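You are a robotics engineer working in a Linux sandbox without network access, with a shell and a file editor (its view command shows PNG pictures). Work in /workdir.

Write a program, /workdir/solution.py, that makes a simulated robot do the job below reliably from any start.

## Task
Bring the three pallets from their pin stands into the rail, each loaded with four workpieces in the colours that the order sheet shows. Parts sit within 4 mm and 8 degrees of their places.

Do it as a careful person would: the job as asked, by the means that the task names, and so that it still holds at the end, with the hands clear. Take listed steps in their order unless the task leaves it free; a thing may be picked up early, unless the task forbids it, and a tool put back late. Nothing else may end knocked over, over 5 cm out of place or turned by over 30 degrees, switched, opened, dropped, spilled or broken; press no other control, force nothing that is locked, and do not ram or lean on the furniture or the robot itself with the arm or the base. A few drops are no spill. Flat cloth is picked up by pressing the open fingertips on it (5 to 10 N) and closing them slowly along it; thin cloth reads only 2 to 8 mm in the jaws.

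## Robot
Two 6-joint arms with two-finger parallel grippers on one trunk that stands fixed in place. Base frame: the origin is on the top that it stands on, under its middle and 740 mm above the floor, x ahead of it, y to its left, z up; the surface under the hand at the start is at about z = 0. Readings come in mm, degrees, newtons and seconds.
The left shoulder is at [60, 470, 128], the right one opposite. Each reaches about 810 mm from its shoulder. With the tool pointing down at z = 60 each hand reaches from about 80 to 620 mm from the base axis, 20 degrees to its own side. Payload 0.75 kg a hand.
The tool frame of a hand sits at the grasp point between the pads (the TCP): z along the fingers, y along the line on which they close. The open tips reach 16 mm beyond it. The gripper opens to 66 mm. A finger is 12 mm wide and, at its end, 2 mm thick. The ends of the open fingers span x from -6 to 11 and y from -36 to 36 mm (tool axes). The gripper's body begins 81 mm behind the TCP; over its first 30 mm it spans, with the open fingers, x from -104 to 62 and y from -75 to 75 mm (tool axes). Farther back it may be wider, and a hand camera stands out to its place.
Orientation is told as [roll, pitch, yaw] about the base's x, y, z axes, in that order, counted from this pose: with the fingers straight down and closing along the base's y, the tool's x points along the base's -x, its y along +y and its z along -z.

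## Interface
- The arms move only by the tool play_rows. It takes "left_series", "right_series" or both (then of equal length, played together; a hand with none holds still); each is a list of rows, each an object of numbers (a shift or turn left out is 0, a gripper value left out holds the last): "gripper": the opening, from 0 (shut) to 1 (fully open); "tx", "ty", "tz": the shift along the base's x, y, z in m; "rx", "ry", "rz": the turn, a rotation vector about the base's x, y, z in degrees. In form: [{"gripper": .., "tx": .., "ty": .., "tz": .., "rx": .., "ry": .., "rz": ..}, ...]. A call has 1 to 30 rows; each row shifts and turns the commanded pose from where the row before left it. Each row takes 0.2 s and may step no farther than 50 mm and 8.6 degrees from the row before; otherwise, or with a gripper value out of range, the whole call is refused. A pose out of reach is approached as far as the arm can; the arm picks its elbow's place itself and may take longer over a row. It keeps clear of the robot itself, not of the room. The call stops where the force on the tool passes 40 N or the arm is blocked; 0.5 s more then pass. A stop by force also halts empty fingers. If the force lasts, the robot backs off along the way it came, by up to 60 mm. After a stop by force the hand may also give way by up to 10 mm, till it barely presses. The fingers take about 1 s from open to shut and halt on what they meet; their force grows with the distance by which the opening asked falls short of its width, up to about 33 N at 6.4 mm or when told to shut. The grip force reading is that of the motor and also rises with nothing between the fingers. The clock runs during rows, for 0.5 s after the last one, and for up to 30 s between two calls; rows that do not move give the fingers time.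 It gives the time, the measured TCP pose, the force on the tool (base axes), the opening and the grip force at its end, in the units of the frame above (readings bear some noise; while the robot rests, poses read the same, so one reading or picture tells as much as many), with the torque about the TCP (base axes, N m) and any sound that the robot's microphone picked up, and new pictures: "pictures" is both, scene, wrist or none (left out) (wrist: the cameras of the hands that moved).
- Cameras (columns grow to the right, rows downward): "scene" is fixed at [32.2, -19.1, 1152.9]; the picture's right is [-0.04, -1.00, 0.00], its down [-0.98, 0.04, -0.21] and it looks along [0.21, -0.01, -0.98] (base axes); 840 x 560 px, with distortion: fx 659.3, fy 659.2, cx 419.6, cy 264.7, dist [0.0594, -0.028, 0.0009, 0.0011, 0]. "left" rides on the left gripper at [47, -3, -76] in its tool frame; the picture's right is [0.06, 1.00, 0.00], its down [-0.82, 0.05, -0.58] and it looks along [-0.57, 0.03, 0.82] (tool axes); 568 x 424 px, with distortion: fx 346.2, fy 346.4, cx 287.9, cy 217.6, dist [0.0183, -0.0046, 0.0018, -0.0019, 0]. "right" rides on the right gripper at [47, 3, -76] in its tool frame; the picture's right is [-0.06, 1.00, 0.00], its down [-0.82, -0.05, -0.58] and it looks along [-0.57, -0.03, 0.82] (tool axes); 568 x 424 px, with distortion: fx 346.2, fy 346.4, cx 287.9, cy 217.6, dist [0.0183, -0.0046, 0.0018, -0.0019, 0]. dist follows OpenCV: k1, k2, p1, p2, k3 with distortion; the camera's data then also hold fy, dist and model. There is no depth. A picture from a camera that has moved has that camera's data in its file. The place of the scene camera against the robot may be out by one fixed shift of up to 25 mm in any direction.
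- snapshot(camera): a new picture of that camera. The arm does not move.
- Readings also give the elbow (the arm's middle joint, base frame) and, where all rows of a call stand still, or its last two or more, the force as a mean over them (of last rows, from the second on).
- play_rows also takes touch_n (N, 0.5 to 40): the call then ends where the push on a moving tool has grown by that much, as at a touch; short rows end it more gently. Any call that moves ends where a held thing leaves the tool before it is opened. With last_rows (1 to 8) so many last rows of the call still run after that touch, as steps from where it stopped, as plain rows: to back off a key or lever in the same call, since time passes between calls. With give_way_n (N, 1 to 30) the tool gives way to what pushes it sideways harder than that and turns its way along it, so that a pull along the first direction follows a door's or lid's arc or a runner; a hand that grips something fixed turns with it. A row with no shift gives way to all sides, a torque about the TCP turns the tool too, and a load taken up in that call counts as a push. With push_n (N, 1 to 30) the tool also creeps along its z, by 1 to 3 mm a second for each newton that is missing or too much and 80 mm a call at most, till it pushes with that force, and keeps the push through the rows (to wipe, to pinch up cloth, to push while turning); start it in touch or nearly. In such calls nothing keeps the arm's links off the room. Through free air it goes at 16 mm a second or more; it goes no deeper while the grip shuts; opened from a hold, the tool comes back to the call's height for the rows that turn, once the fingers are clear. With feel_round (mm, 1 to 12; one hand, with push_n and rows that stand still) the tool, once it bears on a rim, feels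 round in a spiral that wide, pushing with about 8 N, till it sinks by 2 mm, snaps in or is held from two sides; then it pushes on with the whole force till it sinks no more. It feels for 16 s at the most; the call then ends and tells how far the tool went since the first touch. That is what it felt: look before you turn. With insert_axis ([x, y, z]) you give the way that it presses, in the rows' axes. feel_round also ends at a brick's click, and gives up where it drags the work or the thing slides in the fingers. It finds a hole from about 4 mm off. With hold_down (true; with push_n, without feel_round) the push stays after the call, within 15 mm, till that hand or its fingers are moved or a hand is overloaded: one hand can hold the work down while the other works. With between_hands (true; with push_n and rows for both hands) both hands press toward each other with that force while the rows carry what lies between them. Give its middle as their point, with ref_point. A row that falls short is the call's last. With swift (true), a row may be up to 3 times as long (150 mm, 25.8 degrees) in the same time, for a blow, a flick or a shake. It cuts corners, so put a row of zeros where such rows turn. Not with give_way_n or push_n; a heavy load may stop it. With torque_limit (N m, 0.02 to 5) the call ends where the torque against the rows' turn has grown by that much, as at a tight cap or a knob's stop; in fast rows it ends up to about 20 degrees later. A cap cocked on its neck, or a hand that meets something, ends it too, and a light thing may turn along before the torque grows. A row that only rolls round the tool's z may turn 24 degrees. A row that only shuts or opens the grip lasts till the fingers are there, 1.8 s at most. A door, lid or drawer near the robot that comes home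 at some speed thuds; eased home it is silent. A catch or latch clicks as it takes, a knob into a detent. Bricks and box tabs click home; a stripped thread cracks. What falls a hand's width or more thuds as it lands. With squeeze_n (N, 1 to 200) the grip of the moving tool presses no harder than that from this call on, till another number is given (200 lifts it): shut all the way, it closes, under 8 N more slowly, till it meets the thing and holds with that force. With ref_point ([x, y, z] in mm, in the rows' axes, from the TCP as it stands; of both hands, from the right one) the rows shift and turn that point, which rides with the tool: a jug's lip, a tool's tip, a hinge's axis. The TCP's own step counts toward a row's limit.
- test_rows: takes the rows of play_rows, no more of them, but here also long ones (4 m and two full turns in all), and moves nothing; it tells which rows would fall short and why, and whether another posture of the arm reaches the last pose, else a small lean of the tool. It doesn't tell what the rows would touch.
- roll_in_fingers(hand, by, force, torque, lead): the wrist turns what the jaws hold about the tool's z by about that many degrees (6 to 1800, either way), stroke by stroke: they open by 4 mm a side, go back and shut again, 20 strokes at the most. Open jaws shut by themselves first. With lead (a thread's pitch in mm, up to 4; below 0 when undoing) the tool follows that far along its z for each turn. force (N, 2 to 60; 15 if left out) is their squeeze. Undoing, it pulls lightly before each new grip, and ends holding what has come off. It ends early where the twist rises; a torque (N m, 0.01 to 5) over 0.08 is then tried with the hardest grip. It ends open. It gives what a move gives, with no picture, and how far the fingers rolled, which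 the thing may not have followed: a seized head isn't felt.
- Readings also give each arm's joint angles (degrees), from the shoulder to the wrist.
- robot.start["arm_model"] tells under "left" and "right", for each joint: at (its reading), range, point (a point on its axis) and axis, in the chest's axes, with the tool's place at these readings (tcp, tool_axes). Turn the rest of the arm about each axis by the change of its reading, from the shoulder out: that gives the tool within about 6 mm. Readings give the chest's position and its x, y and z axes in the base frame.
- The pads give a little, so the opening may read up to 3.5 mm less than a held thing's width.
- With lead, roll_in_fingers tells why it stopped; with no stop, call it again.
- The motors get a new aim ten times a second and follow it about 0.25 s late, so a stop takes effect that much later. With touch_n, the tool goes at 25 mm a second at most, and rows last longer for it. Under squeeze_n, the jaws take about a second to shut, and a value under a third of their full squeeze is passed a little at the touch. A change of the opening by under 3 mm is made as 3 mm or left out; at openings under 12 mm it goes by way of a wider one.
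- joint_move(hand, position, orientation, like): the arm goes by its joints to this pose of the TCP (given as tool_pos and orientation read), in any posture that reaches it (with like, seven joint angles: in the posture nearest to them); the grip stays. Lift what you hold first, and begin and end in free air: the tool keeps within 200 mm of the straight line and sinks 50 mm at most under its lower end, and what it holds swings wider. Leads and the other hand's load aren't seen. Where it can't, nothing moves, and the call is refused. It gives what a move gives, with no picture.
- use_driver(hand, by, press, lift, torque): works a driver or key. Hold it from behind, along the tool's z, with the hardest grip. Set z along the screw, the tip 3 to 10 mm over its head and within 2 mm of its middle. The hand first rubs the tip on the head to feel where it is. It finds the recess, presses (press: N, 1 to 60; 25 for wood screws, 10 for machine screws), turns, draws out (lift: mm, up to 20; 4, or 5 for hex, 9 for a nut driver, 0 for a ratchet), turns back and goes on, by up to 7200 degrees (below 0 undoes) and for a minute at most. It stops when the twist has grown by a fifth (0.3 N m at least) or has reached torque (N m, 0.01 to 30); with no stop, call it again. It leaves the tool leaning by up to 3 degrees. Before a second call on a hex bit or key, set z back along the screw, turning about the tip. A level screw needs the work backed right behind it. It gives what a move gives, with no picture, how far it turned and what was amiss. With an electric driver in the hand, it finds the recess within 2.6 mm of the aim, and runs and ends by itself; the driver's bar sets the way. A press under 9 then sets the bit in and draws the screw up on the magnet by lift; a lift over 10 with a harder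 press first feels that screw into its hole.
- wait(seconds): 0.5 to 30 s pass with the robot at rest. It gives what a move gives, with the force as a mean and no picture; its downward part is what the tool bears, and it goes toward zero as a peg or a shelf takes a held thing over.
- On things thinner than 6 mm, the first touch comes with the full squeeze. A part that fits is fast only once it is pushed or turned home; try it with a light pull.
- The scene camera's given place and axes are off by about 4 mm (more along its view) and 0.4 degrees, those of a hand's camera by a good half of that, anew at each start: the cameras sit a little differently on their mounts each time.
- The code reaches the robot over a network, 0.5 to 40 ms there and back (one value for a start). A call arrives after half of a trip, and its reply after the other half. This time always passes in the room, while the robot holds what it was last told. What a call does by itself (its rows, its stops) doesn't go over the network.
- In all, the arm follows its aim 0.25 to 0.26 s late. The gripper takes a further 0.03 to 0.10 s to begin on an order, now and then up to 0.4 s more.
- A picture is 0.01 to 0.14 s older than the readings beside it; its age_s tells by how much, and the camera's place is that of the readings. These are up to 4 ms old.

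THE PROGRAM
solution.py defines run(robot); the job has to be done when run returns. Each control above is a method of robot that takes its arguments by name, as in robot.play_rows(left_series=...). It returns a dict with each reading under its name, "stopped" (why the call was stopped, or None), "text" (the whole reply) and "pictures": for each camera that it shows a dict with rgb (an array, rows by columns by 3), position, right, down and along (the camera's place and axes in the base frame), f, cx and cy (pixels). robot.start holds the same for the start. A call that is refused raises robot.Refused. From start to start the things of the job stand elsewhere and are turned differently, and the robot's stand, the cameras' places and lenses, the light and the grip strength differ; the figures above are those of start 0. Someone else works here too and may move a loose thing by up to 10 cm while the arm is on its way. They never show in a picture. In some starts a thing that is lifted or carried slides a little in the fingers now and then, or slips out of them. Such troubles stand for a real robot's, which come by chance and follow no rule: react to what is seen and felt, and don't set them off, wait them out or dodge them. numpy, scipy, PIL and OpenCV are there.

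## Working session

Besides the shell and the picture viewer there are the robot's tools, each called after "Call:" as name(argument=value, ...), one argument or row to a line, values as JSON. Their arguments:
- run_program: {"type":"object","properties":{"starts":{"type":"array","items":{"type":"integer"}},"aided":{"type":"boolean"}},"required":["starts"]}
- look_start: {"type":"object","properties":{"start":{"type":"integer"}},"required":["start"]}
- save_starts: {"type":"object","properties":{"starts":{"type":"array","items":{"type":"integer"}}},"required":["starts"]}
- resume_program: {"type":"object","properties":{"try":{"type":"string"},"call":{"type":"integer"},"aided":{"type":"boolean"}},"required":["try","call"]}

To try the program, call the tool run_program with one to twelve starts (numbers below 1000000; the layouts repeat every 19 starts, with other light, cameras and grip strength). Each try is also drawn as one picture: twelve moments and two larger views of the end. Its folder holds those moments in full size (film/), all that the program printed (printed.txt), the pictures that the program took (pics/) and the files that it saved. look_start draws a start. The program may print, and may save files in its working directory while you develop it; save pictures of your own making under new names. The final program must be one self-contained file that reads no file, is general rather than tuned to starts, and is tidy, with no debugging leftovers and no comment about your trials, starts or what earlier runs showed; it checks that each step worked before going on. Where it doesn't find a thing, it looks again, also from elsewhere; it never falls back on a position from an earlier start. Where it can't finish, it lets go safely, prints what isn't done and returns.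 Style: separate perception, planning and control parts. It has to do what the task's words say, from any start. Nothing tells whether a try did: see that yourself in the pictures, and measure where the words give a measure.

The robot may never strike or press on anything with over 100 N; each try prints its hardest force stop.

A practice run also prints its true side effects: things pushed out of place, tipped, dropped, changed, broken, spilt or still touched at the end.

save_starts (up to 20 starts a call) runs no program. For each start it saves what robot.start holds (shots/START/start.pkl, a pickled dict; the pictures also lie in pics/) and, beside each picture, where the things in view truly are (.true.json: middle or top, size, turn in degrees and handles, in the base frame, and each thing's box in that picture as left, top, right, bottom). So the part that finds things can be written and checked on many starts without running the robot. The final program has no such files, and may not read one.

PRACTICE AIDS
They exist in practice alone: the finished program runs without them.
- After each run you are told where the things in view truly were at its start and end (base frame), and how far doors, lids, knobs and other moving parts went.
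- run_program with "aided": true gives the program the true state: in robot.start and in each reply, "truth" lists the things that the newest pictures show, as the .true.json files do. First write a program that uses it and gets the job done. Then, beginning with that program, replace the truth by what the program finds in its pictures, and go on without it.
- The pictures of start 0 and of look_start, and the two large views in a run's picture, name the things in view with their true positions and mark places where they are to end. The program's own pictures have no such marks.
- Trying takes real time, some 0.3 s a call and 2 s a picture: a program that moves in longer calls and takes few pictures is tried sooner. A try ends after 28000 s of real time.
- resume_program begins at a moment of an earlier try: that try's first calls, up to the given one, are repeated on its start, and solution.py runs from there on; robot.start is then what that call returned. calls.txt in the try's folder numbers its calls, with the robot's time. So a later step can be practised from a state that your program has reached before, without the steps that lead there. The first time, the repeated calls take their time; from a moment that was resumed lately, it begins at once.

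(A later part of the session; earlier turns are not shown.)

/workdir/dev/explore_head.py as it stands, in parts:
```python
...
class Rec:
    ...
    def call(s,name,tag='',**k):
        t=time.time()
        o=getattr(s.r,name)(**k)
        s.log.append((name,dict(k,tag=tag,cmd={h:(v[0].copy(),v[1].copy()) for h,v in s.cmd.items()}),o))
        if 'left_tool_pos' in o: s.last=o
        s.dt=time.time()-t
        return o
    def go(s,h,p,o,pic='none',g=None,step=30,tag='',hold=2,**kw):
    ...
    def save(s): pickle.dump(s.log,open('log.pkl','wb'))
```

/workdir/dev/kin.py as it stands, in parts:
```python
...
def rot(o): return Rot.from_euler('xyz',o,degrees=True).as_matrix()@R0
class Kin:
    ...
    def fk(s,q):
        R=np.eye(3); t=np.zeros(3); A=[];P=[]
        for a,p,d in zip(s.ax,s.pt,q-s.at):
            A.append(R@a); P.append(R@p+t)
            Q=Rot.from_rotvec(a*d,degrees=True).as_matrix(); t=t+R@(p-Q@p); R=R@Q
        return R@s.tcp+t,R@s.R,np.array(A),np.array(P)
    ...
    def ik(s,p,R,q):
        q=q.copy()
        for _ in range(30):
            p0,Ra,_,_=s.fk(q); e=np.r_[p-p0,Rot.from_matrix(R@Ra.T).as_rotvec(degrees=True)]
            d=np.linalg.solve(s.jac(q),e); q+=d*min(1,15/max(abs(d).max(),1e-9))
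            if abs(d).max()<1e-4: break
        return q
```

View /workdir/start0/pics/000_scene.png

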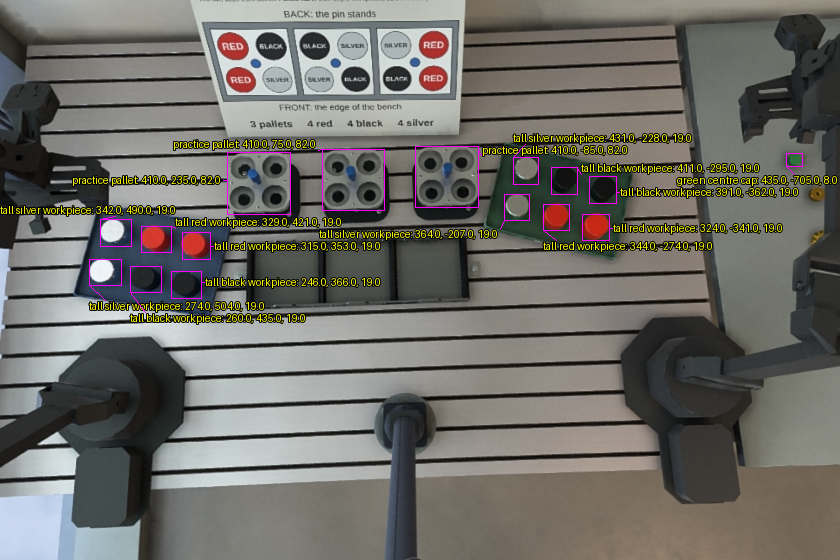

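View /workdir/tmp/a.png

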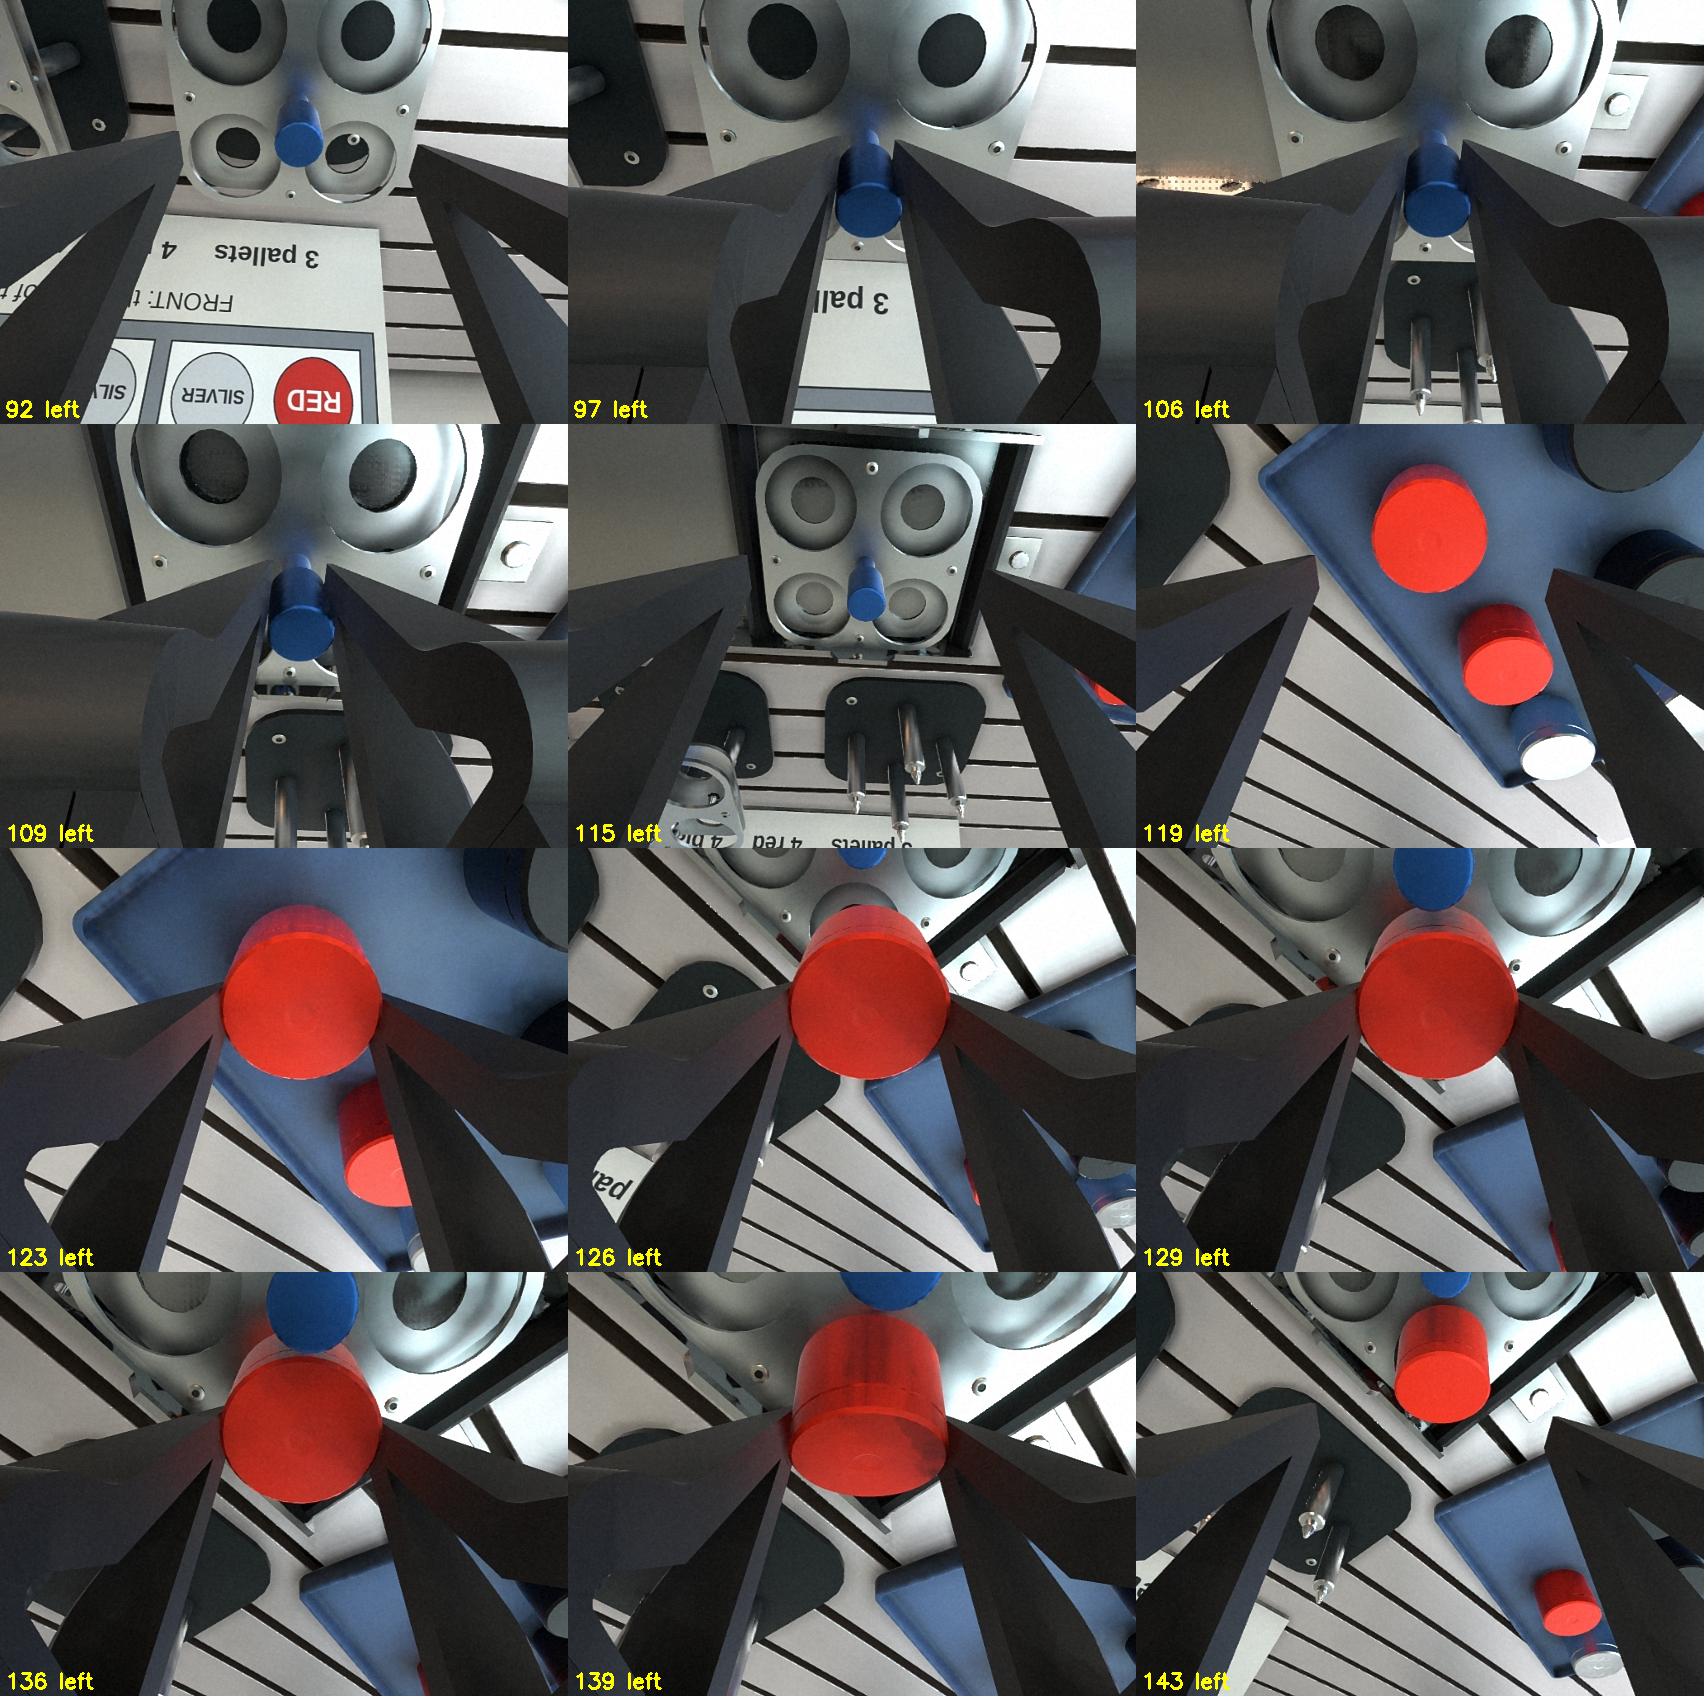

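```bash
cd /workdir; cat > dev/t12.py <<'E'
import sys; sys.path.insert(0,'dev')
from kin import *
ims=[]
for i in (1,3,5,6,13,17):
    s=pickle.load(open(f'shots/{i}/start.pkl','rb')); ims.append(s['pictures']['scene']['rgb'][...,::-1])
cv2.imwrite('tmp/a.png',np.vstack([np.hstack(ims[k:k+2]) for k in (0,2,4)]))
E
python dev/t12.py
cat > dev/t13.py <<'E'
import sys; sys.path.insert(0,'dev')
from kin import *
np.set_printoptions(precision=2,suppress=True,linewidth=220,floatmode='fixed',sign=' ')
D=pickle.load(open('tmp/fr.pkl','rb'))
for i,tag,q,qc,dq,dc,g in D['left'][52:130]: print('%3d %-10s'%(i,tag),'dc',dc,'dq',dq,'lag',qc-q)
E
python dev/t13.py
```

```text
 68 wait       dc [-0.00  0.00  0.00 -0.00  0.00 -0.00] dq [-0.00 -0.00 -0.00 -0.00  0.00  0.00] lag [-0.53 -0.09 -0.23 -0.08  0.33 -0.74]
 69 wait       dc [-0.00 -0.00 -0.00  0.00  0.00 -0.00] dq [ 0.00 -0.00 -0.02  0.00  0.02 -0.00] lag [-0.53 -0.09 -0.22 -0.08  0.31 -0.74]
 85 wait       dc [ 0.00  0.00  0.00  0.00  0.00  0.00] dq [-0.00 -0.00 -0.02  0.00  0.02 -0.00] lag [-0.58 -0.04 -0.12 -0.06  0.26 -0.79]
 86 wait       dc [ 0.00  0.00 -0.00 -0.00 -0.00  0.00] dq [-0.00 -0.00 -0.00  0.00  0.00 -0.00] lag [-0.58 -0.04 -0.12 -0.06  0.26 -0.79]
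 88 p0         dc [ 22.64  34.49 -37.28   0.63   3.58  22.66] dq [ 22.24  34.73 -37.27   0.13   3.66  22.32] lag [-0.20 -0.29 -0.14  0.43  0.18 -0.47]
 89 p1         dc [  0.55  -1.18  10.80  -0.00 -11.76   0.49] dq [  0.49  -0.06   9.96   0.07 -11.26   0.28] lag [-0.14 -1.41  0.70  0.36 -0.32 -0.25]
 90 p1         dc [ 0.06 -0.07 -0.96 -0.00  0.70  0.00] dq [ 0.20 -0.05 -0.08 -0.05  0.41  0.21] lag [-0.28 -1.43 -0.19  0.41 -0.02 -0.46]
 91 p1         dc [-0.51 -0.00  0.00 -0.00 -0.91  0.00] dq [-0.08 -0.03 -0.11 -0.06 -0.67  0.04] lag [-0.71 -1.40 -0.08  0.47 -0.26 -0.50]
 92 p1 pic     dc [-0.00  0.00 -0.00  0.00  0.00 -0.00] dq [ 0.00  0.02 -0.06  0.00  0.05  0.00] lag [-0.72 -1.42 -0.01  0.47 -0.31 -0.50]
 93 p2         dc [-0.37  3.50  4.61  0.09 -5.69 -0.79] dq [-0.57  2.19  4.14  0.29 -5.91 -0.47] lag [-0.51 -0.11  0.46  0.27 -0.09 -0.82]
 94 p2         dc [ 0.58  0.26 -1.33 -0.65  0.82 -0.00] dq [ 0.16  0.44 -0.39 -0.74  0.53 -0.12] lag [-0.09 -0.28 -0.47  0.36  0.19 -0.70]
 95 p2         dc [ 0.05 -1.23  0.00  0.99 -0.91  0.00] dq [ 0.11 -0.03 -0.36  0.80 -0.83 -0.03] lag [-0.15 -1.49 -0.12  0.55  0.11 -0.68]
 96 p2         dc [-0.44 -0.15  1.22 -0.71  1.12  0.00] dq [-0.07 -0.34  0.72 -0.40  1.07 -0.26] lag [-0.52 -1.29  0.39  0.24  0.16 -0.42]
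 97 grip       dc [ 0.00 -0.00  0.00 -0.00 -0.00  0.00] dq [ 0.17 -0.08  0.05  0.21 -0.22  0.11] lag [-0.68 -1.21  0.34  0.03  0.39 -0.53]
 98 lift       dc [-0.16 -1.14 -4.44 -0.00  4.19  0.88] dq [-0.03 -0.38 -3.77 -0.42  4.79  0.57] lag [-0.81 -1.97 -0.33  0.45 -0.21 -0.22]
 99 lift pic   dc [-0.00  0.00 -0.00  0.00  0.00 -0.00] dq [-0.03 -0.03 -0.02  0.08 -0.01 -0.05] lag [-0.78 -1.94 -0.31  0.36 -0.21 -0.16]
100 carry      dc [ 19.85 -14.54  23.93   0.72 -10.05  19.47] dq [ 19.03 -15.02  23.16   0.65 -10.07  19.31] lag [ 0.04 -1.46  0.46  0.44 -0.19 -0.01]
101 carry pic  dc [-0.00 -0.00  0.00 -0.00  0.00 -0.00] dq [ 0.00 -0.02  0.03  0.00 -0.01  0.00] lag [ 0.04 -1.43  0.43  0.44 -0.18 -0.01]
102 hover      dc [ 0.44  3.90  2.83 -0.83 -4.72  0.00] dq [ 0.62  2.89  2.76 -0.94 -4.67  0.41] lag [-0.14 -0.42  0.49  0.55 -0.23 -0.42]
103 hover      dc [-0.55  0.00  0.06  1.02 -0.00 -0.00] dq [ 0.00 -0.06  0.12  0.57 -0.06  0.13] lag [-0.69 -0.36  0.43  1.00 -0.17 -0.55]
104 hover      dc [-0.18 -0.00 -0.96  0.00  0.00 -0.84] dq [-0.27  0.05 -0.13  0.30  0.04 -0.61] lag [-0.60 -0.41 -0.39  0.69 -0.21 -0.78]
105 hover      dc [ 0.47  0.00  0.97 -0.76 -0.00  0.00] dq [ 0.06  0.05  0.02 -0.84  0.24 -0.05] lag [-0.18 -0.47  0.56  0.78 -0.45 -0.73]
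106 hover pic  dc [ 0.00  0.00  0.00  0.00  0.00  0.00] dq [ 0.01 -0.00  0.02  0.00 -0.02  0.01] lag [-0.20 -0.47  0.54  0.78 -0.43 -0.75]
107 down       dc [ 0.00  2.30  2.21  0.99 -4.84  0.00] dq [ 0.09  2.23  2.06  0.84 -4.75  0.06] lag [-0.29 -0.40  0.69  0.92 -0.52 -0.81]
108 down       dc [-0.44  0.07  0.16 -0.76 -0.09 -0.00] dq [-0.13  0.02  0.51 -0.24 -0.44 -0.10] lag [-0.60 -0.35  0.34  0.40 -0.17 -0.71]
109 down pic   dc [ 0.00  0.00 -0.00  0.00  0.00  0.00] dq [ 0.04 -0.04  0.07 -0.09 -0.10  0.09] lag [-0.63 -0.31  0.27  0.50 -0.08 -0.80]
110 down2      dc [ 0.00  0.96  0.22  0.00 -1.09  0.00] dq [ 0.03  0.56  0.18 -0.12 -0.94 -0.01] lag [-0.66  0.08  0.31  0.62 -0.23 -0.79]
111 grip       dc [-0.00 -0.00  0.00 -0.00 -0.00 -0.00] dq [ 0.00 -0.01  0.02  0.17 -0.02  0.01] lag [-0.66  0.10  0.29  0.45 -0.21 -0.80]
112 up         dc [ 0.00 -5.46 -5.57  0.00 10.03  0.00] dq [-0.07 -4.31 -4.90 -0.22  9.95 -0.16] lag [-0.59 -1.05 -0.38  0.67 -0.13 -0.63]
113 grip       dc [ 0.00 -0.00  0.00 -0.00 -0.00  0.00] dq [ 0.01  0.01 -0.03  0.01  0.02  0.20] lag [-0.59 -1.06 -0.35  0.66 -0.15 -0.84]
114 look       dc [ 3.55 -3.10  2.72  0.64  0.91  3.72] dq [ 3.20 -2.67  1.38  0.59  0.98  3.28] lag [-0.25 -1.48  0.99  0.72 -0.23 -0.39]
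115 look pic   dc [-0.00  0.00 -0.00 -0.00  0.00 -0.00] dq [ 0.00 -0.02  0.04  0.00 -0.02  0.00] lag [-0.25 -1.46  0.95  0.72 -0.20 -0.39]
116 w0         dc [-32.56  -8.29   9.21  -0.84  -1.51  12.85] dq [-31.58  -8.73   9.47  -0.86  -1.18  13.26] lag [-1.23 -1.02  0.69  0.73 -0.53 -0.81]
117 w1         dc [-0.60  4.89  3.67  0.92 -7.09 -0.88] dq [-0.56  3.99  3.90  0.70 -7.23 -0.09] lag [-1.27 -0.12  0.45  0.95 -0.39 -1.59]
118 w1         dc [-0.04 -1.19 -1.13 -0.68  0.74 -0.33] dq [-0.22 -0.33 -0.60 -0.54  0.97 -0.44] lag [-1.09 -0.98 -0.08  0.81 -0.62 -1.49]
119 w1 pic     dc [ 0.00  0.00  0.00  0.00 -0.00 -0.00] dq [-0.04 -0.05  0.01  0.04 -0.05 -0.06] lag [-1.05 -0.93 -0.09  0.77 -0.56 -1.42]
120 w2         dc [ 0.60  6.17  4.75  0.73 -9.80 -0.00] dq [ 0.37  4.89  4.21  0.12 -9.92  0.41] lag [-0.82  0.35  0.45  1.37 -0.45 -1.83]
121 w2         dc [-0.53  0.24 -1.26  0.15  1.32 -0.00] dq [-0.11  0.62 -0.69  0.55  1.51  0.03] lag [-1.24 -0.03 -0.12  0.97 -0.64 -1.86]
122 w2         dc [-0.05 -1.43  1.23 -0.85 -1.39  0.00] dq [-0.21 -0.50  0.20 -0.60 -1.04 -0.21] lag [-1.08 -0.95  0.91  0.72 -0.99 -1.65]
123 grip       dc [-0.00  0.00  0.00  0.00 -0.00 -0.00] dq [-0.03 -0.22  0.32 -0.35 -0.52 -0.00] lag [-1.05 -0.73  0.59  1.07 -0.47 -1.65]
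124 wlift      dc [ 0.56 -7.95 -8.51  0.99 17.15 -0.00] dq [ 0.16 -7.79 -7.71  0.93 17.08 -0.12] lag [-0.64 -0.90 -0.21  1.13 -0.40 -1.53]
125 wcarry     dc [ 22.49  10.13 -10.36  -0.83   0.58  22.98] dq [ 22.18   9.53 -10.55  -0.47   0.82  21.89] lag [-0.33 -0.30 -0.02  0.77 -0.64 -0.43]
126 wcarry pic dc [ 0.00  0.00  0.00  0.00  0.00  0.00] dq [-0.00  0.02 -0.03 -0.00  0.01 -0.00] lag [-0.33 -0.32  0.01  0.77 -0.64 -0.43]
127 whover     dc [  0.32   3.88   5.98   0.54 -10.09   0.64] dq [ 0.53  4.03  4.75 -0.09 -9.37  1.57] lag [-0.54 -0.47  1.24  1.40 -1.36 -1.36]
128 whover     dc [-0.59 -1.20  0.33  0.18 -0.12 -1.38] dq [-0.31 -0.40  0.64  0.68 -0.46 -1.28] lag [-0.82 -1.27  0.93  0.90 -1.02 -1.46]
129 whover pic dc [ 0.00  0.00  0.00  0.00  0.00  0.00] dq [-0.01 -0.01  0.02 -0.00 -0.00 -0.01] lag [-0.81 -1.25  0.91  0.90 -1.02 -1.45]
130 wlow       dc [ 0.49  2.40  0.51 -0.95 -1.59  0.81] dq [ 0.02  1.62  0.40 -0.93 -1.30  0.14] lag [-0.35 -0.47  1.02  0.89 -1.30 -0.77]
131 wlow       dc [ 0.09 -1.32  0.10  0.89 -0.29  0.00] dq [ 0.22 -0.46  0.10  0.59 -0.46  0.58] lag [-0.48 -1.32  1.02  1.18 -1.13 -1.36]
132 wlow       dc [-0.51  1.25  0.00 -0.61  0.77 -0.81] dq [-0.18  0.06  0.32 -0.35  0.52 -0.58] lag [-0.81 -0.14  0.69  0.92 -0.88 -1.58]
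133 wlow       dc [ 0.42  0.13 -1.23  0.64 -0.95  0.00] dq [-0.00  0.58 -0.88  0.69 -0.71 -0.50] lag [-0.39 -0.59  0.35  0.87 -1.11 -1.09]
134 wlow       dc [ 0.05 -1.50  1.46 -0.95  0.96  1.17] dq [-0.01 -0.77  0.83 -0.94  0.46  0.73] lag [-0.33 -1.32  0.97  0.87 -0.61 -0.64]
135 wlow       dc [ 0.06  1.37 -1.17  0.89 -0.70  0.00] dq [ 0.28  0.60 -0.52  0.62 -0.20  0.62] lag [-0.55 -0.55  0.32  1.14 -1.11 -1.27]
136 wlow pic   dc [-0.00 -0.00  0.00  0.00  0.00 -0.00] dq [ 0.00 -0.03  0.05 -0.00 -0.11  0.00] lag [-0.55 -0.51  0.28  1.14 -1.00 -1.27]
137 win        dc [-0.60  0.55  1.65 -0.62 -1.14 -1.09] dq [-0.18  0.12  0.34  0.09 -1.06 -0.83] lag [-0.97 -0.08  1.59  0.44 -1.08 -1.53]
138 win2       dc [-0.04  1.13  0.86 -0.26 -1.23  0.00] dq [-0.81  0.51  0.88 -1.12 -1.66 -0.25] lag [-0.20  0.54  1.57  1.30 -0.65 -1.28]
139 win2 pic   dc [ 0.00  0.00  0.00  0.00  0.00  0.00] dq [-0.01 -0.01  0.02 -0.00 -0.00 -0.01] lag [-0.19  0.55  1.55  1.30 -0.64 -1.26]
140 grip       dc [-0.00  0.00 -0.00  0.00 -0.00 -0.00] dq [ 0.40  0.94  0.47  0.04  0.09  0.39] lag [-0.59 -0.39  1.08  1.26 -0.73 -1.66]
141 wup        dc [ 0.75 -4.77 -3.95  1.27  6.92  0.00] dq [ 0.52 -3.58 -3.16  1.45  7.01 -0.29] lag [-0.36 -1.57  0.29  1.08 -0.82 -1.37]
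142 wup2       dc [-0.52 -3.67 -4.03 -1.08  7.02  0.82] dq [-0.22 -3.59 -3.93 -0.62  6.73 -0.18] lag [-0.66 -1.65  0.18  0.62 -0.53 -0.37]
143 wup2 pic   dc [ 0.00  0.00 -0.00  0.00 -0.00 -0.00] dq [-0.00  0.01 -0.05 -0.00  0.04 -0.00] lag [-0.66 -1.66  0.24  0.62 -0.57 -0.37]
144 w0         dc [ -17.28  -22.19   23.03   -0.00    0.42 -107.24] dq [ -17.30  -23.05   22.47    0.89    0.01 -106.95] lag [-0.64 -0.80  0.79 -0.28 -0.16 -0.66]
145 w1         dc [-0.00  5.67  4.11 -0.97 -8.43 -0.00] dq [-0.09  4.82  4.40 -1.00 -8.53 -0.21] lag [-0.55  0.05  0.51 -0.25 -0.06 -0.44]
146 w1         dc [ 0.48 -1.25 -1.19  0.00  1.30  0.82] dq [-0.08 -0.71 -0.33  0.20  1.19  0.32] lag [ 0.01 -0.49 -0.35 -0.45  0.05  0.06]
147 w1 pic     dc [ 0.00  0.00  0.00  0.00  0.00  0.00] dq [-0.00  0.03 -0.05 -0.00  0.02 -0.00] lag [ 0.01 -0.52 -0.30 -0.45  0.04  0.06]
148 w2         dc [  0.19   7.28   5.07  -0.18 -10.98   0.00] dq [  0.43   6.48   4.03  -0.32 -10.27   0.20] lag [-0.23  0.28  0.74 -0.31 -0.67 -0.14]
149 w2         dc [-0.62 -1.30  0.14  0.59 -0.10 -0.00] dq [-0.24 -0.81  0.26  0.61 -0.36 -0.24] lag [-0.62 -0.21  0.62 -0.33 -0.41  0.09]
150 w2         dc [ 0.00  1.61 -1.03 -0.92  0.86  0.00] dq [-0.31  1.09 -0.21 -0.48  0.78  0.11] lag [-0.30  0.31 -0.20 -0.76 -0.33 -0.02]
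151 grip       dc [ 0.00 -0.00 -0.00  0.00  0.00  0.00] dq [ 0.01  0.14 -0.03 -0.33  0.03  0.12] lag [-0.31  0.17 -0.17 -0.44 -0.36 -0.13]
152 wlift      dc [  0.67 -11.23  -8.41   0.79  17.56   0.00] dq [  0.61 -10.39  -8.54   0.51  17.39   0.14] lag [-0.25 -0.67 -0.04 -0.16 -0.18 -0.27]
153 wcarry     dc [ 23.00  30.89 -31.78  -0.60   2.16  23.02] dq [ 22.67  30.63 -31.60  -0.69   1.83  22.52] lag [ 0.08 -0.41 -0.22 -0.08  0.15  0.23]
154 wcarry pic dc [ 0.00  0.00  0.00  0.00  0.00  0.00] dq [-0.00  0.02 -0.04 -0.00  0.03 -0.00] lag [ 0.08 -0.43 -0.18 -0.08  0.13  0.23]
155 whover     dc [ 0.33  3.08  5.48  0.99 -8.92  0.50] dq [ 0.43  2.97  4.60  0.74 -8.77  0.83] lag [-0.02 -0.31  0.70  0.17 -0.03 -0.09]
156 whover     dc [-0.48  0.11  0.00 -0.65  1.05 -0.77] dq [ 0.01  0.06  0.32 -0.46  1.19 -0.37] lag [-0.51 -0.26  0.38 -0.02 -0.17 -0.49]
157 whover pic dc [ 0.00  0.00  0.00  0.00  0.00  0.00] dq [-0.02  0.03 -0.02 -0.00 -0.01 -0.02] lag [-0.48 -0.29  0.40 -0.02 -0.16 -0.47]
158 wlow       dc [-0.09  0.99  0.48  0.71 -3.11 -0.00] dq [-0.04  1.01  0.27  0.46 -2.84  0.03] lag [-0.53 -0.31  0.62  0.22 -0.44 -0.50]
159 wlow       dc [-0.04  0.00  0.22 -0.65  0.93 -0.00] dq [-0.17  0.02  0.54 -0.34  0.28 -0.10] lag [-0.40 -0.33  0.30 -0.09  0.20 -0.40]
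160 wlow       dc [ 0.51 -0.00 -1.22  0.59  0.00  0.00] dq [-0.01 -0.01 -0.66  0.39  0.13 -0.10] lag [ 0.12 -0.32 -0.27  0.12  0.08 -0.30]
161 wlow       dc [ 0.14  0.00  1.24 -0.70 -0.68 -0.00] dq [ 0.18  0.02  0.53 -0.60 -0.58  0.08] lag [ 0.08 -0.34  0.44  0.01 -0.02 -0.38]
```

View /workdir/tmp/a.png

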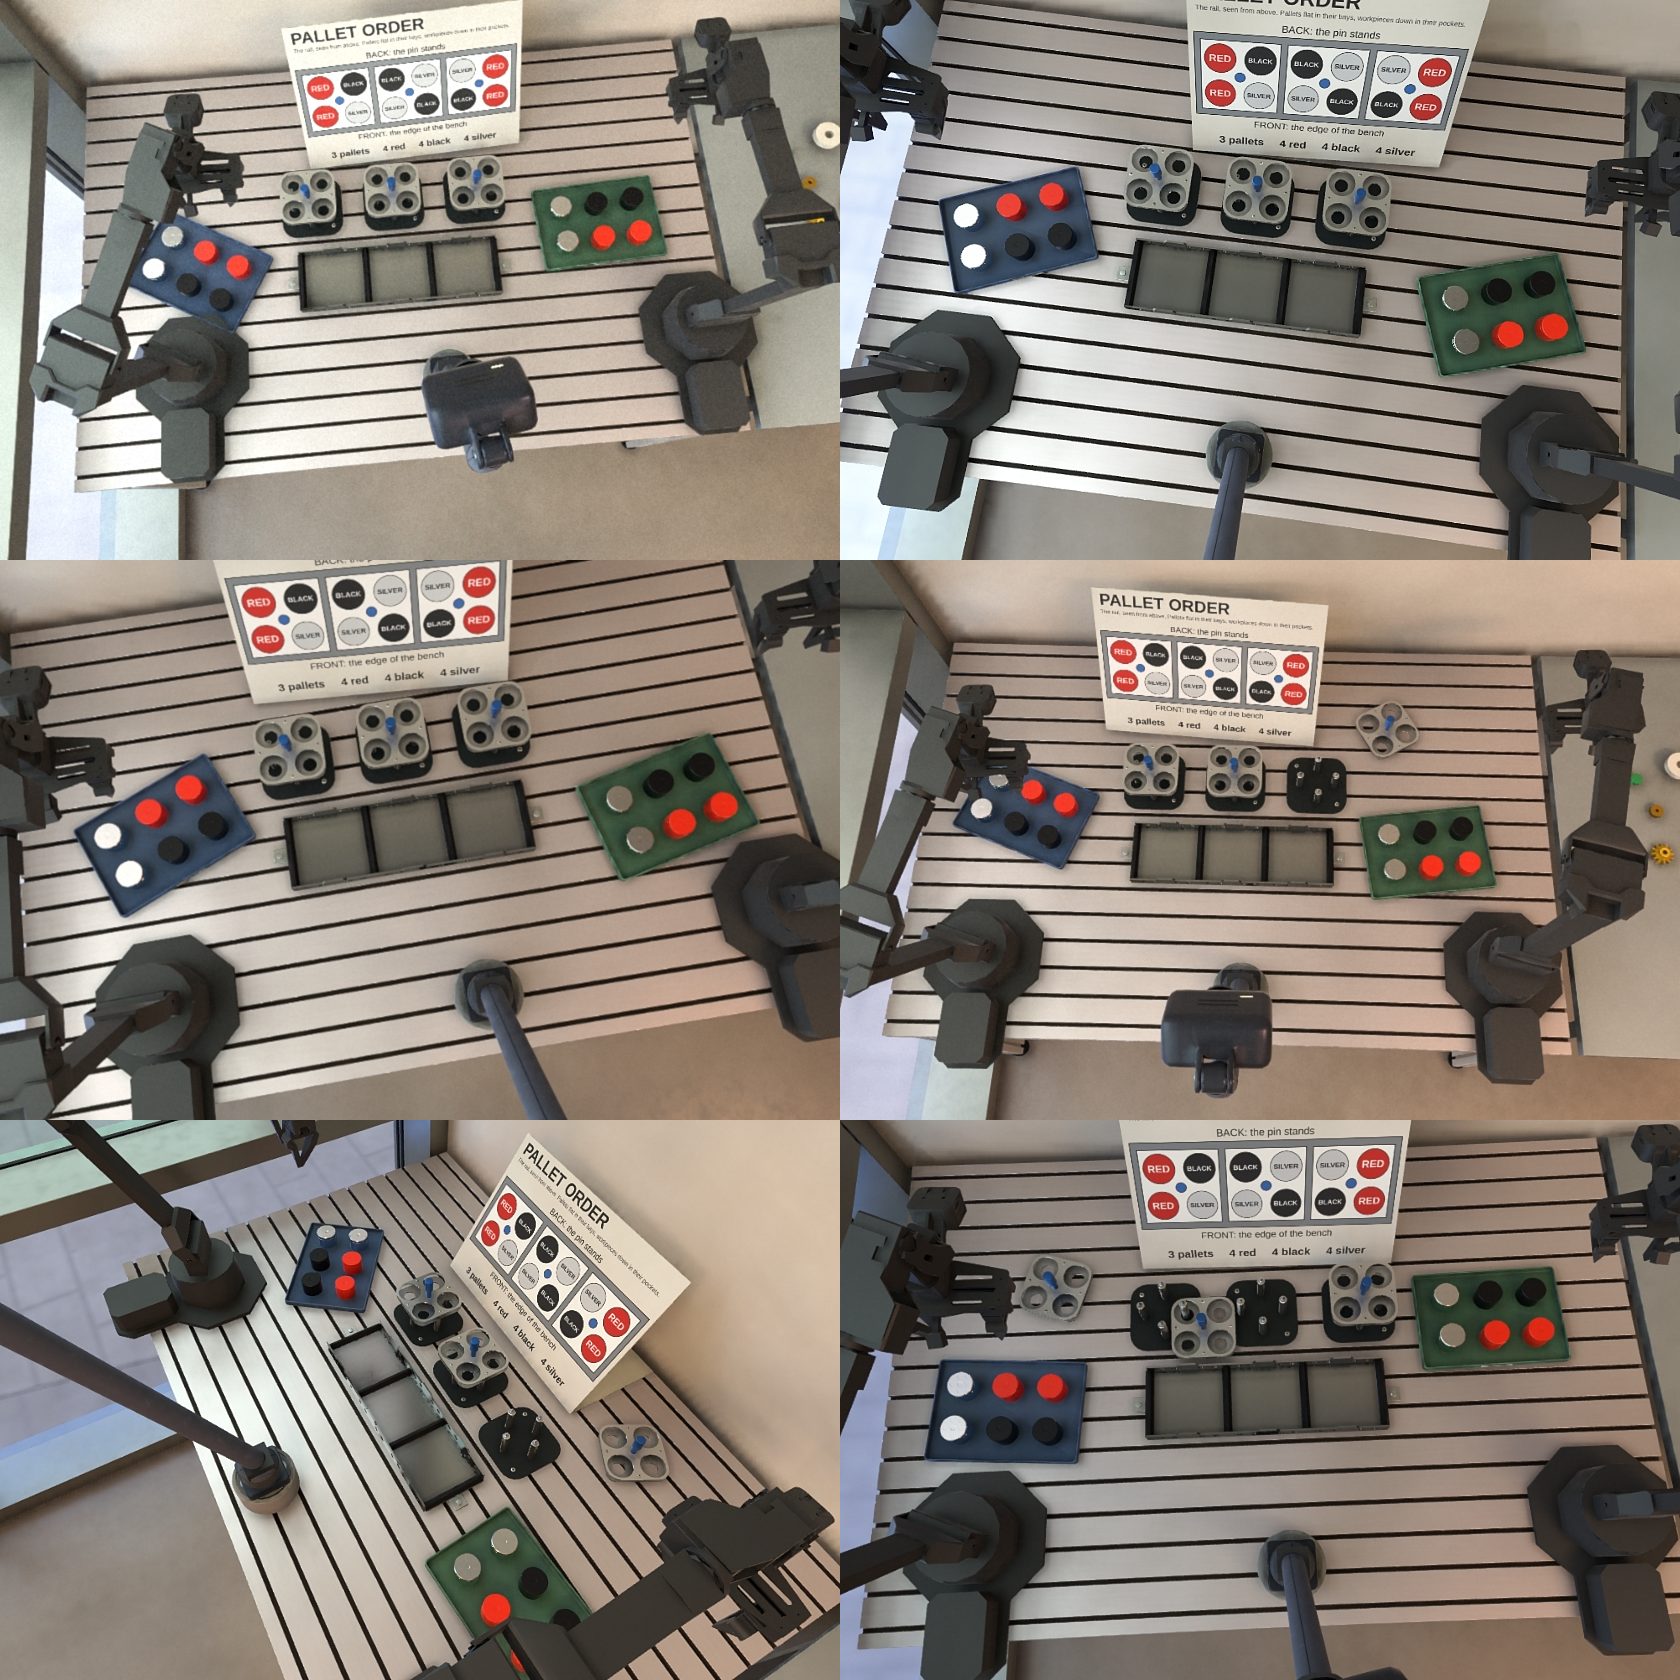

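```bash
cd /workdir; cp solution.py dev/exp004.py; cat dev/explore_head.py > solution.py; sed 1d dev/kin.py >> solution.py; cat >> solution.py <<'E'
def run(robot):
    r=Rec(robot); H=('left','right'); K={h:Kin(robot.start,h) for h in H}; t0=time.time()
    try:
        r.go('left',[300,400,200],[0,0,0]); r.go('right',[300,-400,200],[0,0,0])
        r.go('left',[260,170,200],[0,0,45]); r.go('right',[260,-150,200],[0,0,-45])
        r.go('left',[260,170,110],[0,0,45]); r.go('right',[260,-150,110],[0,0,-45])
        qc={h:K[h].ik(*r.cmd[h],np.array(r.last[h+'_joint angles'])[J6]) for h in H}
        def seq(ds,tag,hold=0):
            k={}
            for h in H:
                rows=[]
                for d in ds:
                    qc[h]=qc[h]+d; p,R,_,_=K[h].fk(qc[h]); p0,Ra=r.cmd[h]
                    v=np.r_[(p-p0)/1e3,Rot.from_matrix(R@Ra.T).as_rotvec(degrees=True)]
                    rows.append(dict(zip(('tx','ty','tz','rx','ry','rz'),map(float,v)))); r.cmd[h]=(p,R)
                k[h+'_series']=rows+[{'tx':0.0}]*hold
            r.call('play_rows',tag=tag,**k)
        one=np.array([1,1,1,1,-1,1.])
        for sg in(1,-1,1):
            for k in range(24): seq([one*.1*sg],'stair')
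        for k in range(12): seq([one*.001*(-1)**k],'tiny')
        for j in(0,1,2):
            for sg in(-1,1):
                for k in range(12): seq([np.eye(6)[j]*.2*sg],'single%d'%j)
        for n in(1,5,15):
            for k in range(6):
                for sg in(-1,1): seq([one*2.*sg/n]*n,'rep%d'%n)
        W=np.array([.3,.55,.45,.15,.25,.3]); rng=np.random.default_rng(1); prev=np.zeros(6)
        for amp in(1.,1.5):
            for k in range(14):
                d=rng.uniform(-.5,.5,6); a=np.array([1,1,-1,-1,.8,.8,-.8,-.8,.6,.6,-.6,-.6,0])*amp
                seq([d-prev]+[W*x for x in np.diff(np.r_[0,a])],'shake%.1f'%amp); prev=d
        print('real',time.time()-t0)
    finally:
        r.save()
E
```

```text
(no output)
```

Call:
run_program(
  starts=[1,5],
  aided=true,
)

```text
start 1: the program ran to its end; ended at 288 s after 226 calls; force stops 0; side effects: none; picture: runs/005_start1/film.png
truly, at the start (base frame, mm): practice pallet middle [360.0, 235.0, 82.0], turned -90.0 degrees; practice pallet middle [360.0, 75.0, 82.0], turned -90.0 degrees; practice pallet middle [360.0, -85.0, 82.0], turned -90.0 degrees; tall red workpiece middle [281.0, 438.0, 19.0], turned 60.0 degrees; tall silver workpiece middle [255.0, 533.0, 19.0], turned 60.0 degrees; tall red workpiece middle [246.0, 377.0, 19.0], turned 60.0 degrees; tall black workpiece middle [185.0, 412.0, 19.0], turned 60.0 degrees; tall silver workpiece middle [315.0, 499.0, 19.0], turned 60.0 degrees; tall black workpiece middle [312.0, -316.0, 19.0], turned 93.0 degrees; tall black workpiece middle [220.0, 473.0, 19.0], turned 60.0 degrees; tall silver workpiece middle [239.0, -249.0, 19.0], turned 93.0 degrees; tall black workpiece middle [316.0, -386.0, 19.0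], turned 93.0 degrees; tall red workpiece middle [246.0, -389.0, 19.0], turned 93.0 degrees; tall silver workpiece middle [309.0, -246.0, 19.0], turned 93.0 degrees; tall red workpiece middle [242.0, -319.0, 19.0], turned 93.0 degrees; green supply tray middle [277.0, -318.0, 7.0], turned -87.0 degrees
truly, at the end (base frame, mm): practice pallet middle [360.0, 235.0, 82.0], turned -90.0 degrees; practice pallet middle [360.0, 75.0, 82.0], turned -90.0 degrees; practice pallet middle [360.0, -85.0, 82.0], turned -90.0 degrees; tall red workpiece middle [281.0, 438.0, 19.0], turned 60.0 degrees; tall silver workpiece middle [255.0, 533.0, 19.0], turned 60.0 degrees; tall red workpiece middle [246.0, 377.0, 19.0], turned 60.0 degrees; tall black workpiece middle [185.0, 412.0, 19.0], turned 60.0 degrees; tall silver workpiece middle [315.0, 499.0, 19.0], turned 60.0 degrees; tall black workpiece middle [312.0, -316.0, 19.0], turned 93.0 degrees; tall black workpiece middle [220.0, 473.0, 19.0], turned 60.0 degrees; tall silver workpiece middle [239.0, -249.0, 19.0], turned 93.0 degrees; tall black workpiece middle [316.0, -386.0, 19.0], turned 93.0 degrees; tall red workpiece middle [246.0, -389.0, 19.0], turned 93.0 degrees; tall silver workpiece middle [309.0, -246.0, 19.0], turned 93.0 degrees; tall red workpiece middle [242.0, -319.0, 19.0], turned 93.0 degrees; green supply tray middle [277.0, -318.0, 7.0], turned -87.0 degrees
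1  left cmd [300. 400. 200.] [0 0 0] err [-0.8  0.4  2.2] ori [-0.1, -0.5, 0.2] F [0.6, -2.4, 4.5] gap 66.0 0.1 t 2.0 stop None real 1.0
2  right cmd [ 300. -400.  200.] [0 0 0] err [ 1.6 -1.2  2. ] ori [-0.1, -0.1, -0.4] F [6.1, 1.0, 2.5] gap 66.0 0.1 t 3.7 stop None real 0.7
3  left cmd [260. 170. 200.] [ 0  0 45] err [-1.3  3.8 -4.1] ori [0.9, -0.8, 44.9] F [-3.8, 7.6, -3.6] gap 66.0 0.0 t 6.2 stop None real 1.1
4  right cmd [ 260. -150.  200.] [  0   0 -45] err [ 0.6 -3.5 -1.1] ori [-1.1, -1.2, -44.8] F [-3.6, -7.2, -4.0] gap 66.0 0.0 t 8.9 stop None real 1.7
5  left cmd [260. 170. 110.] [ 0  0 45] err [-0.7  0.9  2.3] ori [0.0, -0.6, 44.7] F [1.6, -0.6, 3.8] gap 66.0 0.0 t 10.4 stop None real 0.7
6  right cmd [ 260. -150.  110.] [  0   0 -45] err [ 1.8 -1.8  3.1] ori [-0.5, -1.0, -44.8] F [1.2, -0.7, 3.5] gap 66.0 0.0 t 11.9 stop None real 0.8
real 175.18548154830933

start 5: the program ran to its end; ended at 287 s after 226 calls; force stops 0; side effects: none; picture: runs/005_start5/film.png
truly, at the start (base frame, mm): practice pallet middle [410.0, 235.0, 82.0], turned -90.0 degrees; practice pallet middle [410.0, 75.0, 82.0], turned -90.0 degrees; practice pallet middle [410.0, -85.0, 82.0], turned -90.0 degrees; tall red workpiece middle [357.0, 466.0, 19.0], turned 114.0 degrees; tall silver workpiece middle [265.0, 502.0, 19.0], turned 114.0 degrees; tall red workpiece middle [385.0, 402.0, 19.0], turned 114.0 degrees; tall black workpiece middle [321.0, 373.0, 19.0], turned 114.0 degrees; tall silver workpiece middle [329.0, 530.0, 19.0], turned 114.0 degrees; tall black workpiece middle [272.0, -323.0, 19.0], turned 103.0 degrees; tall black workpiece middle [293.0, 438.0, 19.0], turned 114.0 degrees; tall silver workpiece middle [188.0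, -271.0, 19.0], turned 103.0 degrees; tall black workpiece middle [287.0, -391.0, 19.0], turned 103.0 degrees; tall red workpiece middle [219.0, -407.0, 19.0], turned 103.0 degrees; tall silver workpiece middle [256.0, -255.0, 19.0], turned 103.0 degrees; tall red workpiece middle [203.0, -339.0, 19.0], turned 103.0 degrees; blue supply tray middle [325.0, 452.0, 7.0], turned -66.0 degrees
truly, at the end (base frame, mm): practice pallet middle [410.0, 235.0, 82.0], turned -90.0 degrees; practice pallet middle [410.0, 75.0, 82.0], turned -90.0 degrees; practice pallet middle [410.0, -85.0, 82.0], turned -90.0 degrees; tall red workpiece middle [357.0, 466.0, 19.0], turned 114.0 degrees; tall silver workpiece middle [265.0, 502.0, 19.0], turned 114.0 degrees; tall red workpiece middle [385.0, 402.0, 19.0], turned 114.0 degrees; tall black workpiece middle [321.0, 373.0, 19.0], turned 114.0 degrees; tall silver workpiece middle [329.0, 530.0, 19.0], turned 114.0 degrees; tall black workpiece middle [272.0, -323.0, 19.0], turned 103.0 degrees; tall black workpiece middle [293.0, 438.0, 19.0], turned 114.0 degrees; tall silver workpiece middle [188.0, -271.0, 19.0], turned 103.0 degrees; tall black workpiece middle [287.0, -391.0, 19.0], turned 103.0 degrees; tall red workpiece middle [219.0, -407.0, 19.0], turned 103.0 degrees; tall silver workpiece middle [256.0, -255.0, 19.0], turned 103.0 degrees; tall red workpiece middle [203.0, -339.0, 19.0], turned 103.0 degrees; green supply tray middle [238.0, -331.0, 7.0], turned -77.0 degrees
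1  left cmd [300. 400. 200.] [0 0 0] err [1.6 0.9 0.3] ori [0.1, 0.3, -0.3] F [7.0, 0.9, 2.4] gap 66.1 0.2 t 1.8 stop None real 0.6
2  right cmd [ 300. -400.  200.] [0 0 0] err [ 1.6 -1.5  3.3] ori [-0.2, -0.3, 0.2] F [5.3, 0.2, 2.5] gap 66.1 0.1 t 3.5 stop None real 0.6
3  left cmd [260. 170. 200.] [ 0  0 45] err [ 0.1  2.2 -3.1] ori [1.3, -1.2, 45.0] F [-3.9, 7.9, -2.9] gap 66.1 0.0 t 6.0 stop None real 0.8
4  right cmd [ 260. -150.  200.] [  0   0 -45] err [ 1.1 -2.6 -1.2] ori [-1.1, -1.3, -44.9] F [-4.2, -8.4, -4.4] gap 66.1 0.0 t 8.7 stop None real 1.5
5  left cmd [260. 170. 110.] [ 0  0 45] err [0.8 1.2 2.1] ori [0.5, -1.0, 45.0] F [1.4, -0.2, 4.0] gap 66.1 0.0 t 10.2 stop None real 0.5
6  right cmd [ 260. -150.  110.] [  0   0 -45] err [ 1.4 -0.4  3.9] ori [-0.4, -1.1, -44.9] F [0.6, 1.6, 3.2] gap 66.1 0.0 t 11.7 stop None real 0.5
real 150.23657059669495
```

```bash
cd /workdir; ls -la --time-style=full-iso runs/*/printed.txt
```

```text
-rw-r--r-- 1 agent agent  8617 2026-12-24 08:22:40.143128915 +0000 runs/003_start0/printed.txt
-rw-r--r-- 1 agent agent 46622 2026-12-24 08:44:43.712142680 +0000 runs/004_start0/printed.txt
-rw-r--r-- 1 agent agent   885 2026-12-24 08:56:23.447921879 +0000 runs/005_start1/printed.txt
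-rw-r--r-- 1 agent agent   875 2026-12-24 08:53:43.401450455 +0000 runs/005_start5/printed.txt
```

```bash
cd /workdir; cat > dev/plot.py <<'E'
import numpy as np, cv2
COL=[(200,0,0),(0,0,220),(0,150,0),(200,0,200),(0,140,200),(0,0,0)]
def panel(series,w=1600,h=200,lim=None,title='',marks=()):
    im=np.full((h,w,3),255,np.uint8); a=np.concatenate([np.asarray(s) for s in series]); lo,hi=lim or (np.nanmin(a),np.nanmax(a)); n=max(len(s) for s in series)
    Y=lambda v:int((hi-v)/(hi-lo+1e-9)*(h-16)+8); X=lambda i:int(40+i/(n-1)*(w-45))
    st=10**np.floor(np.log10((hi-lo)/2+1e-9)); st*=1 if (hi-lo)/st<8 else 2 if (hi-lo)/st<14 else 5
    for v in np.arange(np.ceil(lo/st)*st,hi,st): cv2.line(im,(40,Y(v)),(w,Y(v)),(220,220,220)); cv2.putText(im,'%.3g'%round(v,6),(0,Y(v)+4),0,.35,(0,0,0))
    for i,t in marks: cv2.line(im,(X(i),0),(X(i),h),(180,180,180)); cv2.putText(im,t,(X(i)+2,h-3),0,.35,(0,0,0))
    for s,c in zip(series,COL):
        P=[(X(i),Y(v)) for i,v in enumerate(s)]; cv2.polylines(im,[np.array(P)],False,c,1,cv2.LINE_AA)
        for p in P: cv2.circle(im,p,2,c,-1)
    cv2.putText(im,title,(45,14),0,.5,(0,0,0)); return im
E
cat > dev/t14.py <<'E'
import sys; sys.path.insert(0,'dev')
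from kin import *
from plot import *
ims=[]
D={}
for run in('005_start1','005_start5'):
    log=pickle.load(open(f'runs/{run}/log.pkl','rb'))
    for h in('left','right'):
        K=Kin(log[0][2],h); Q=[];C=[];T=[]
        for n,k,o in log[6:]:
            q=np.array(o[h+'_joint angles'])[J6]
            Q.append(K.ik(np.array(o[h+'_tool_pos']),rot(o[h+'_orientation']),q)); C.append(K.ik(*k['cmd'][h],q)); T.append(k['tag'])
        D[run,h]=(np.array(Q),np.array(C),T)
pickle.dump(D,open('tmp/fr5.pkl','wb'))
marks=[(i,t) for i,t in enumerate(T) if i and t!=T[i-1]]
for j in range(6):
    ims.append(panel([(C-Q)[:,j] for Q,C,T in D.values()],title='lag j%d'%j,marks=marks,h=270,w=1800))
cv2.imwrite('tmp/a.png',np.vstack(ims))
E
python dev/t14.py
```

```text
(no output)
```

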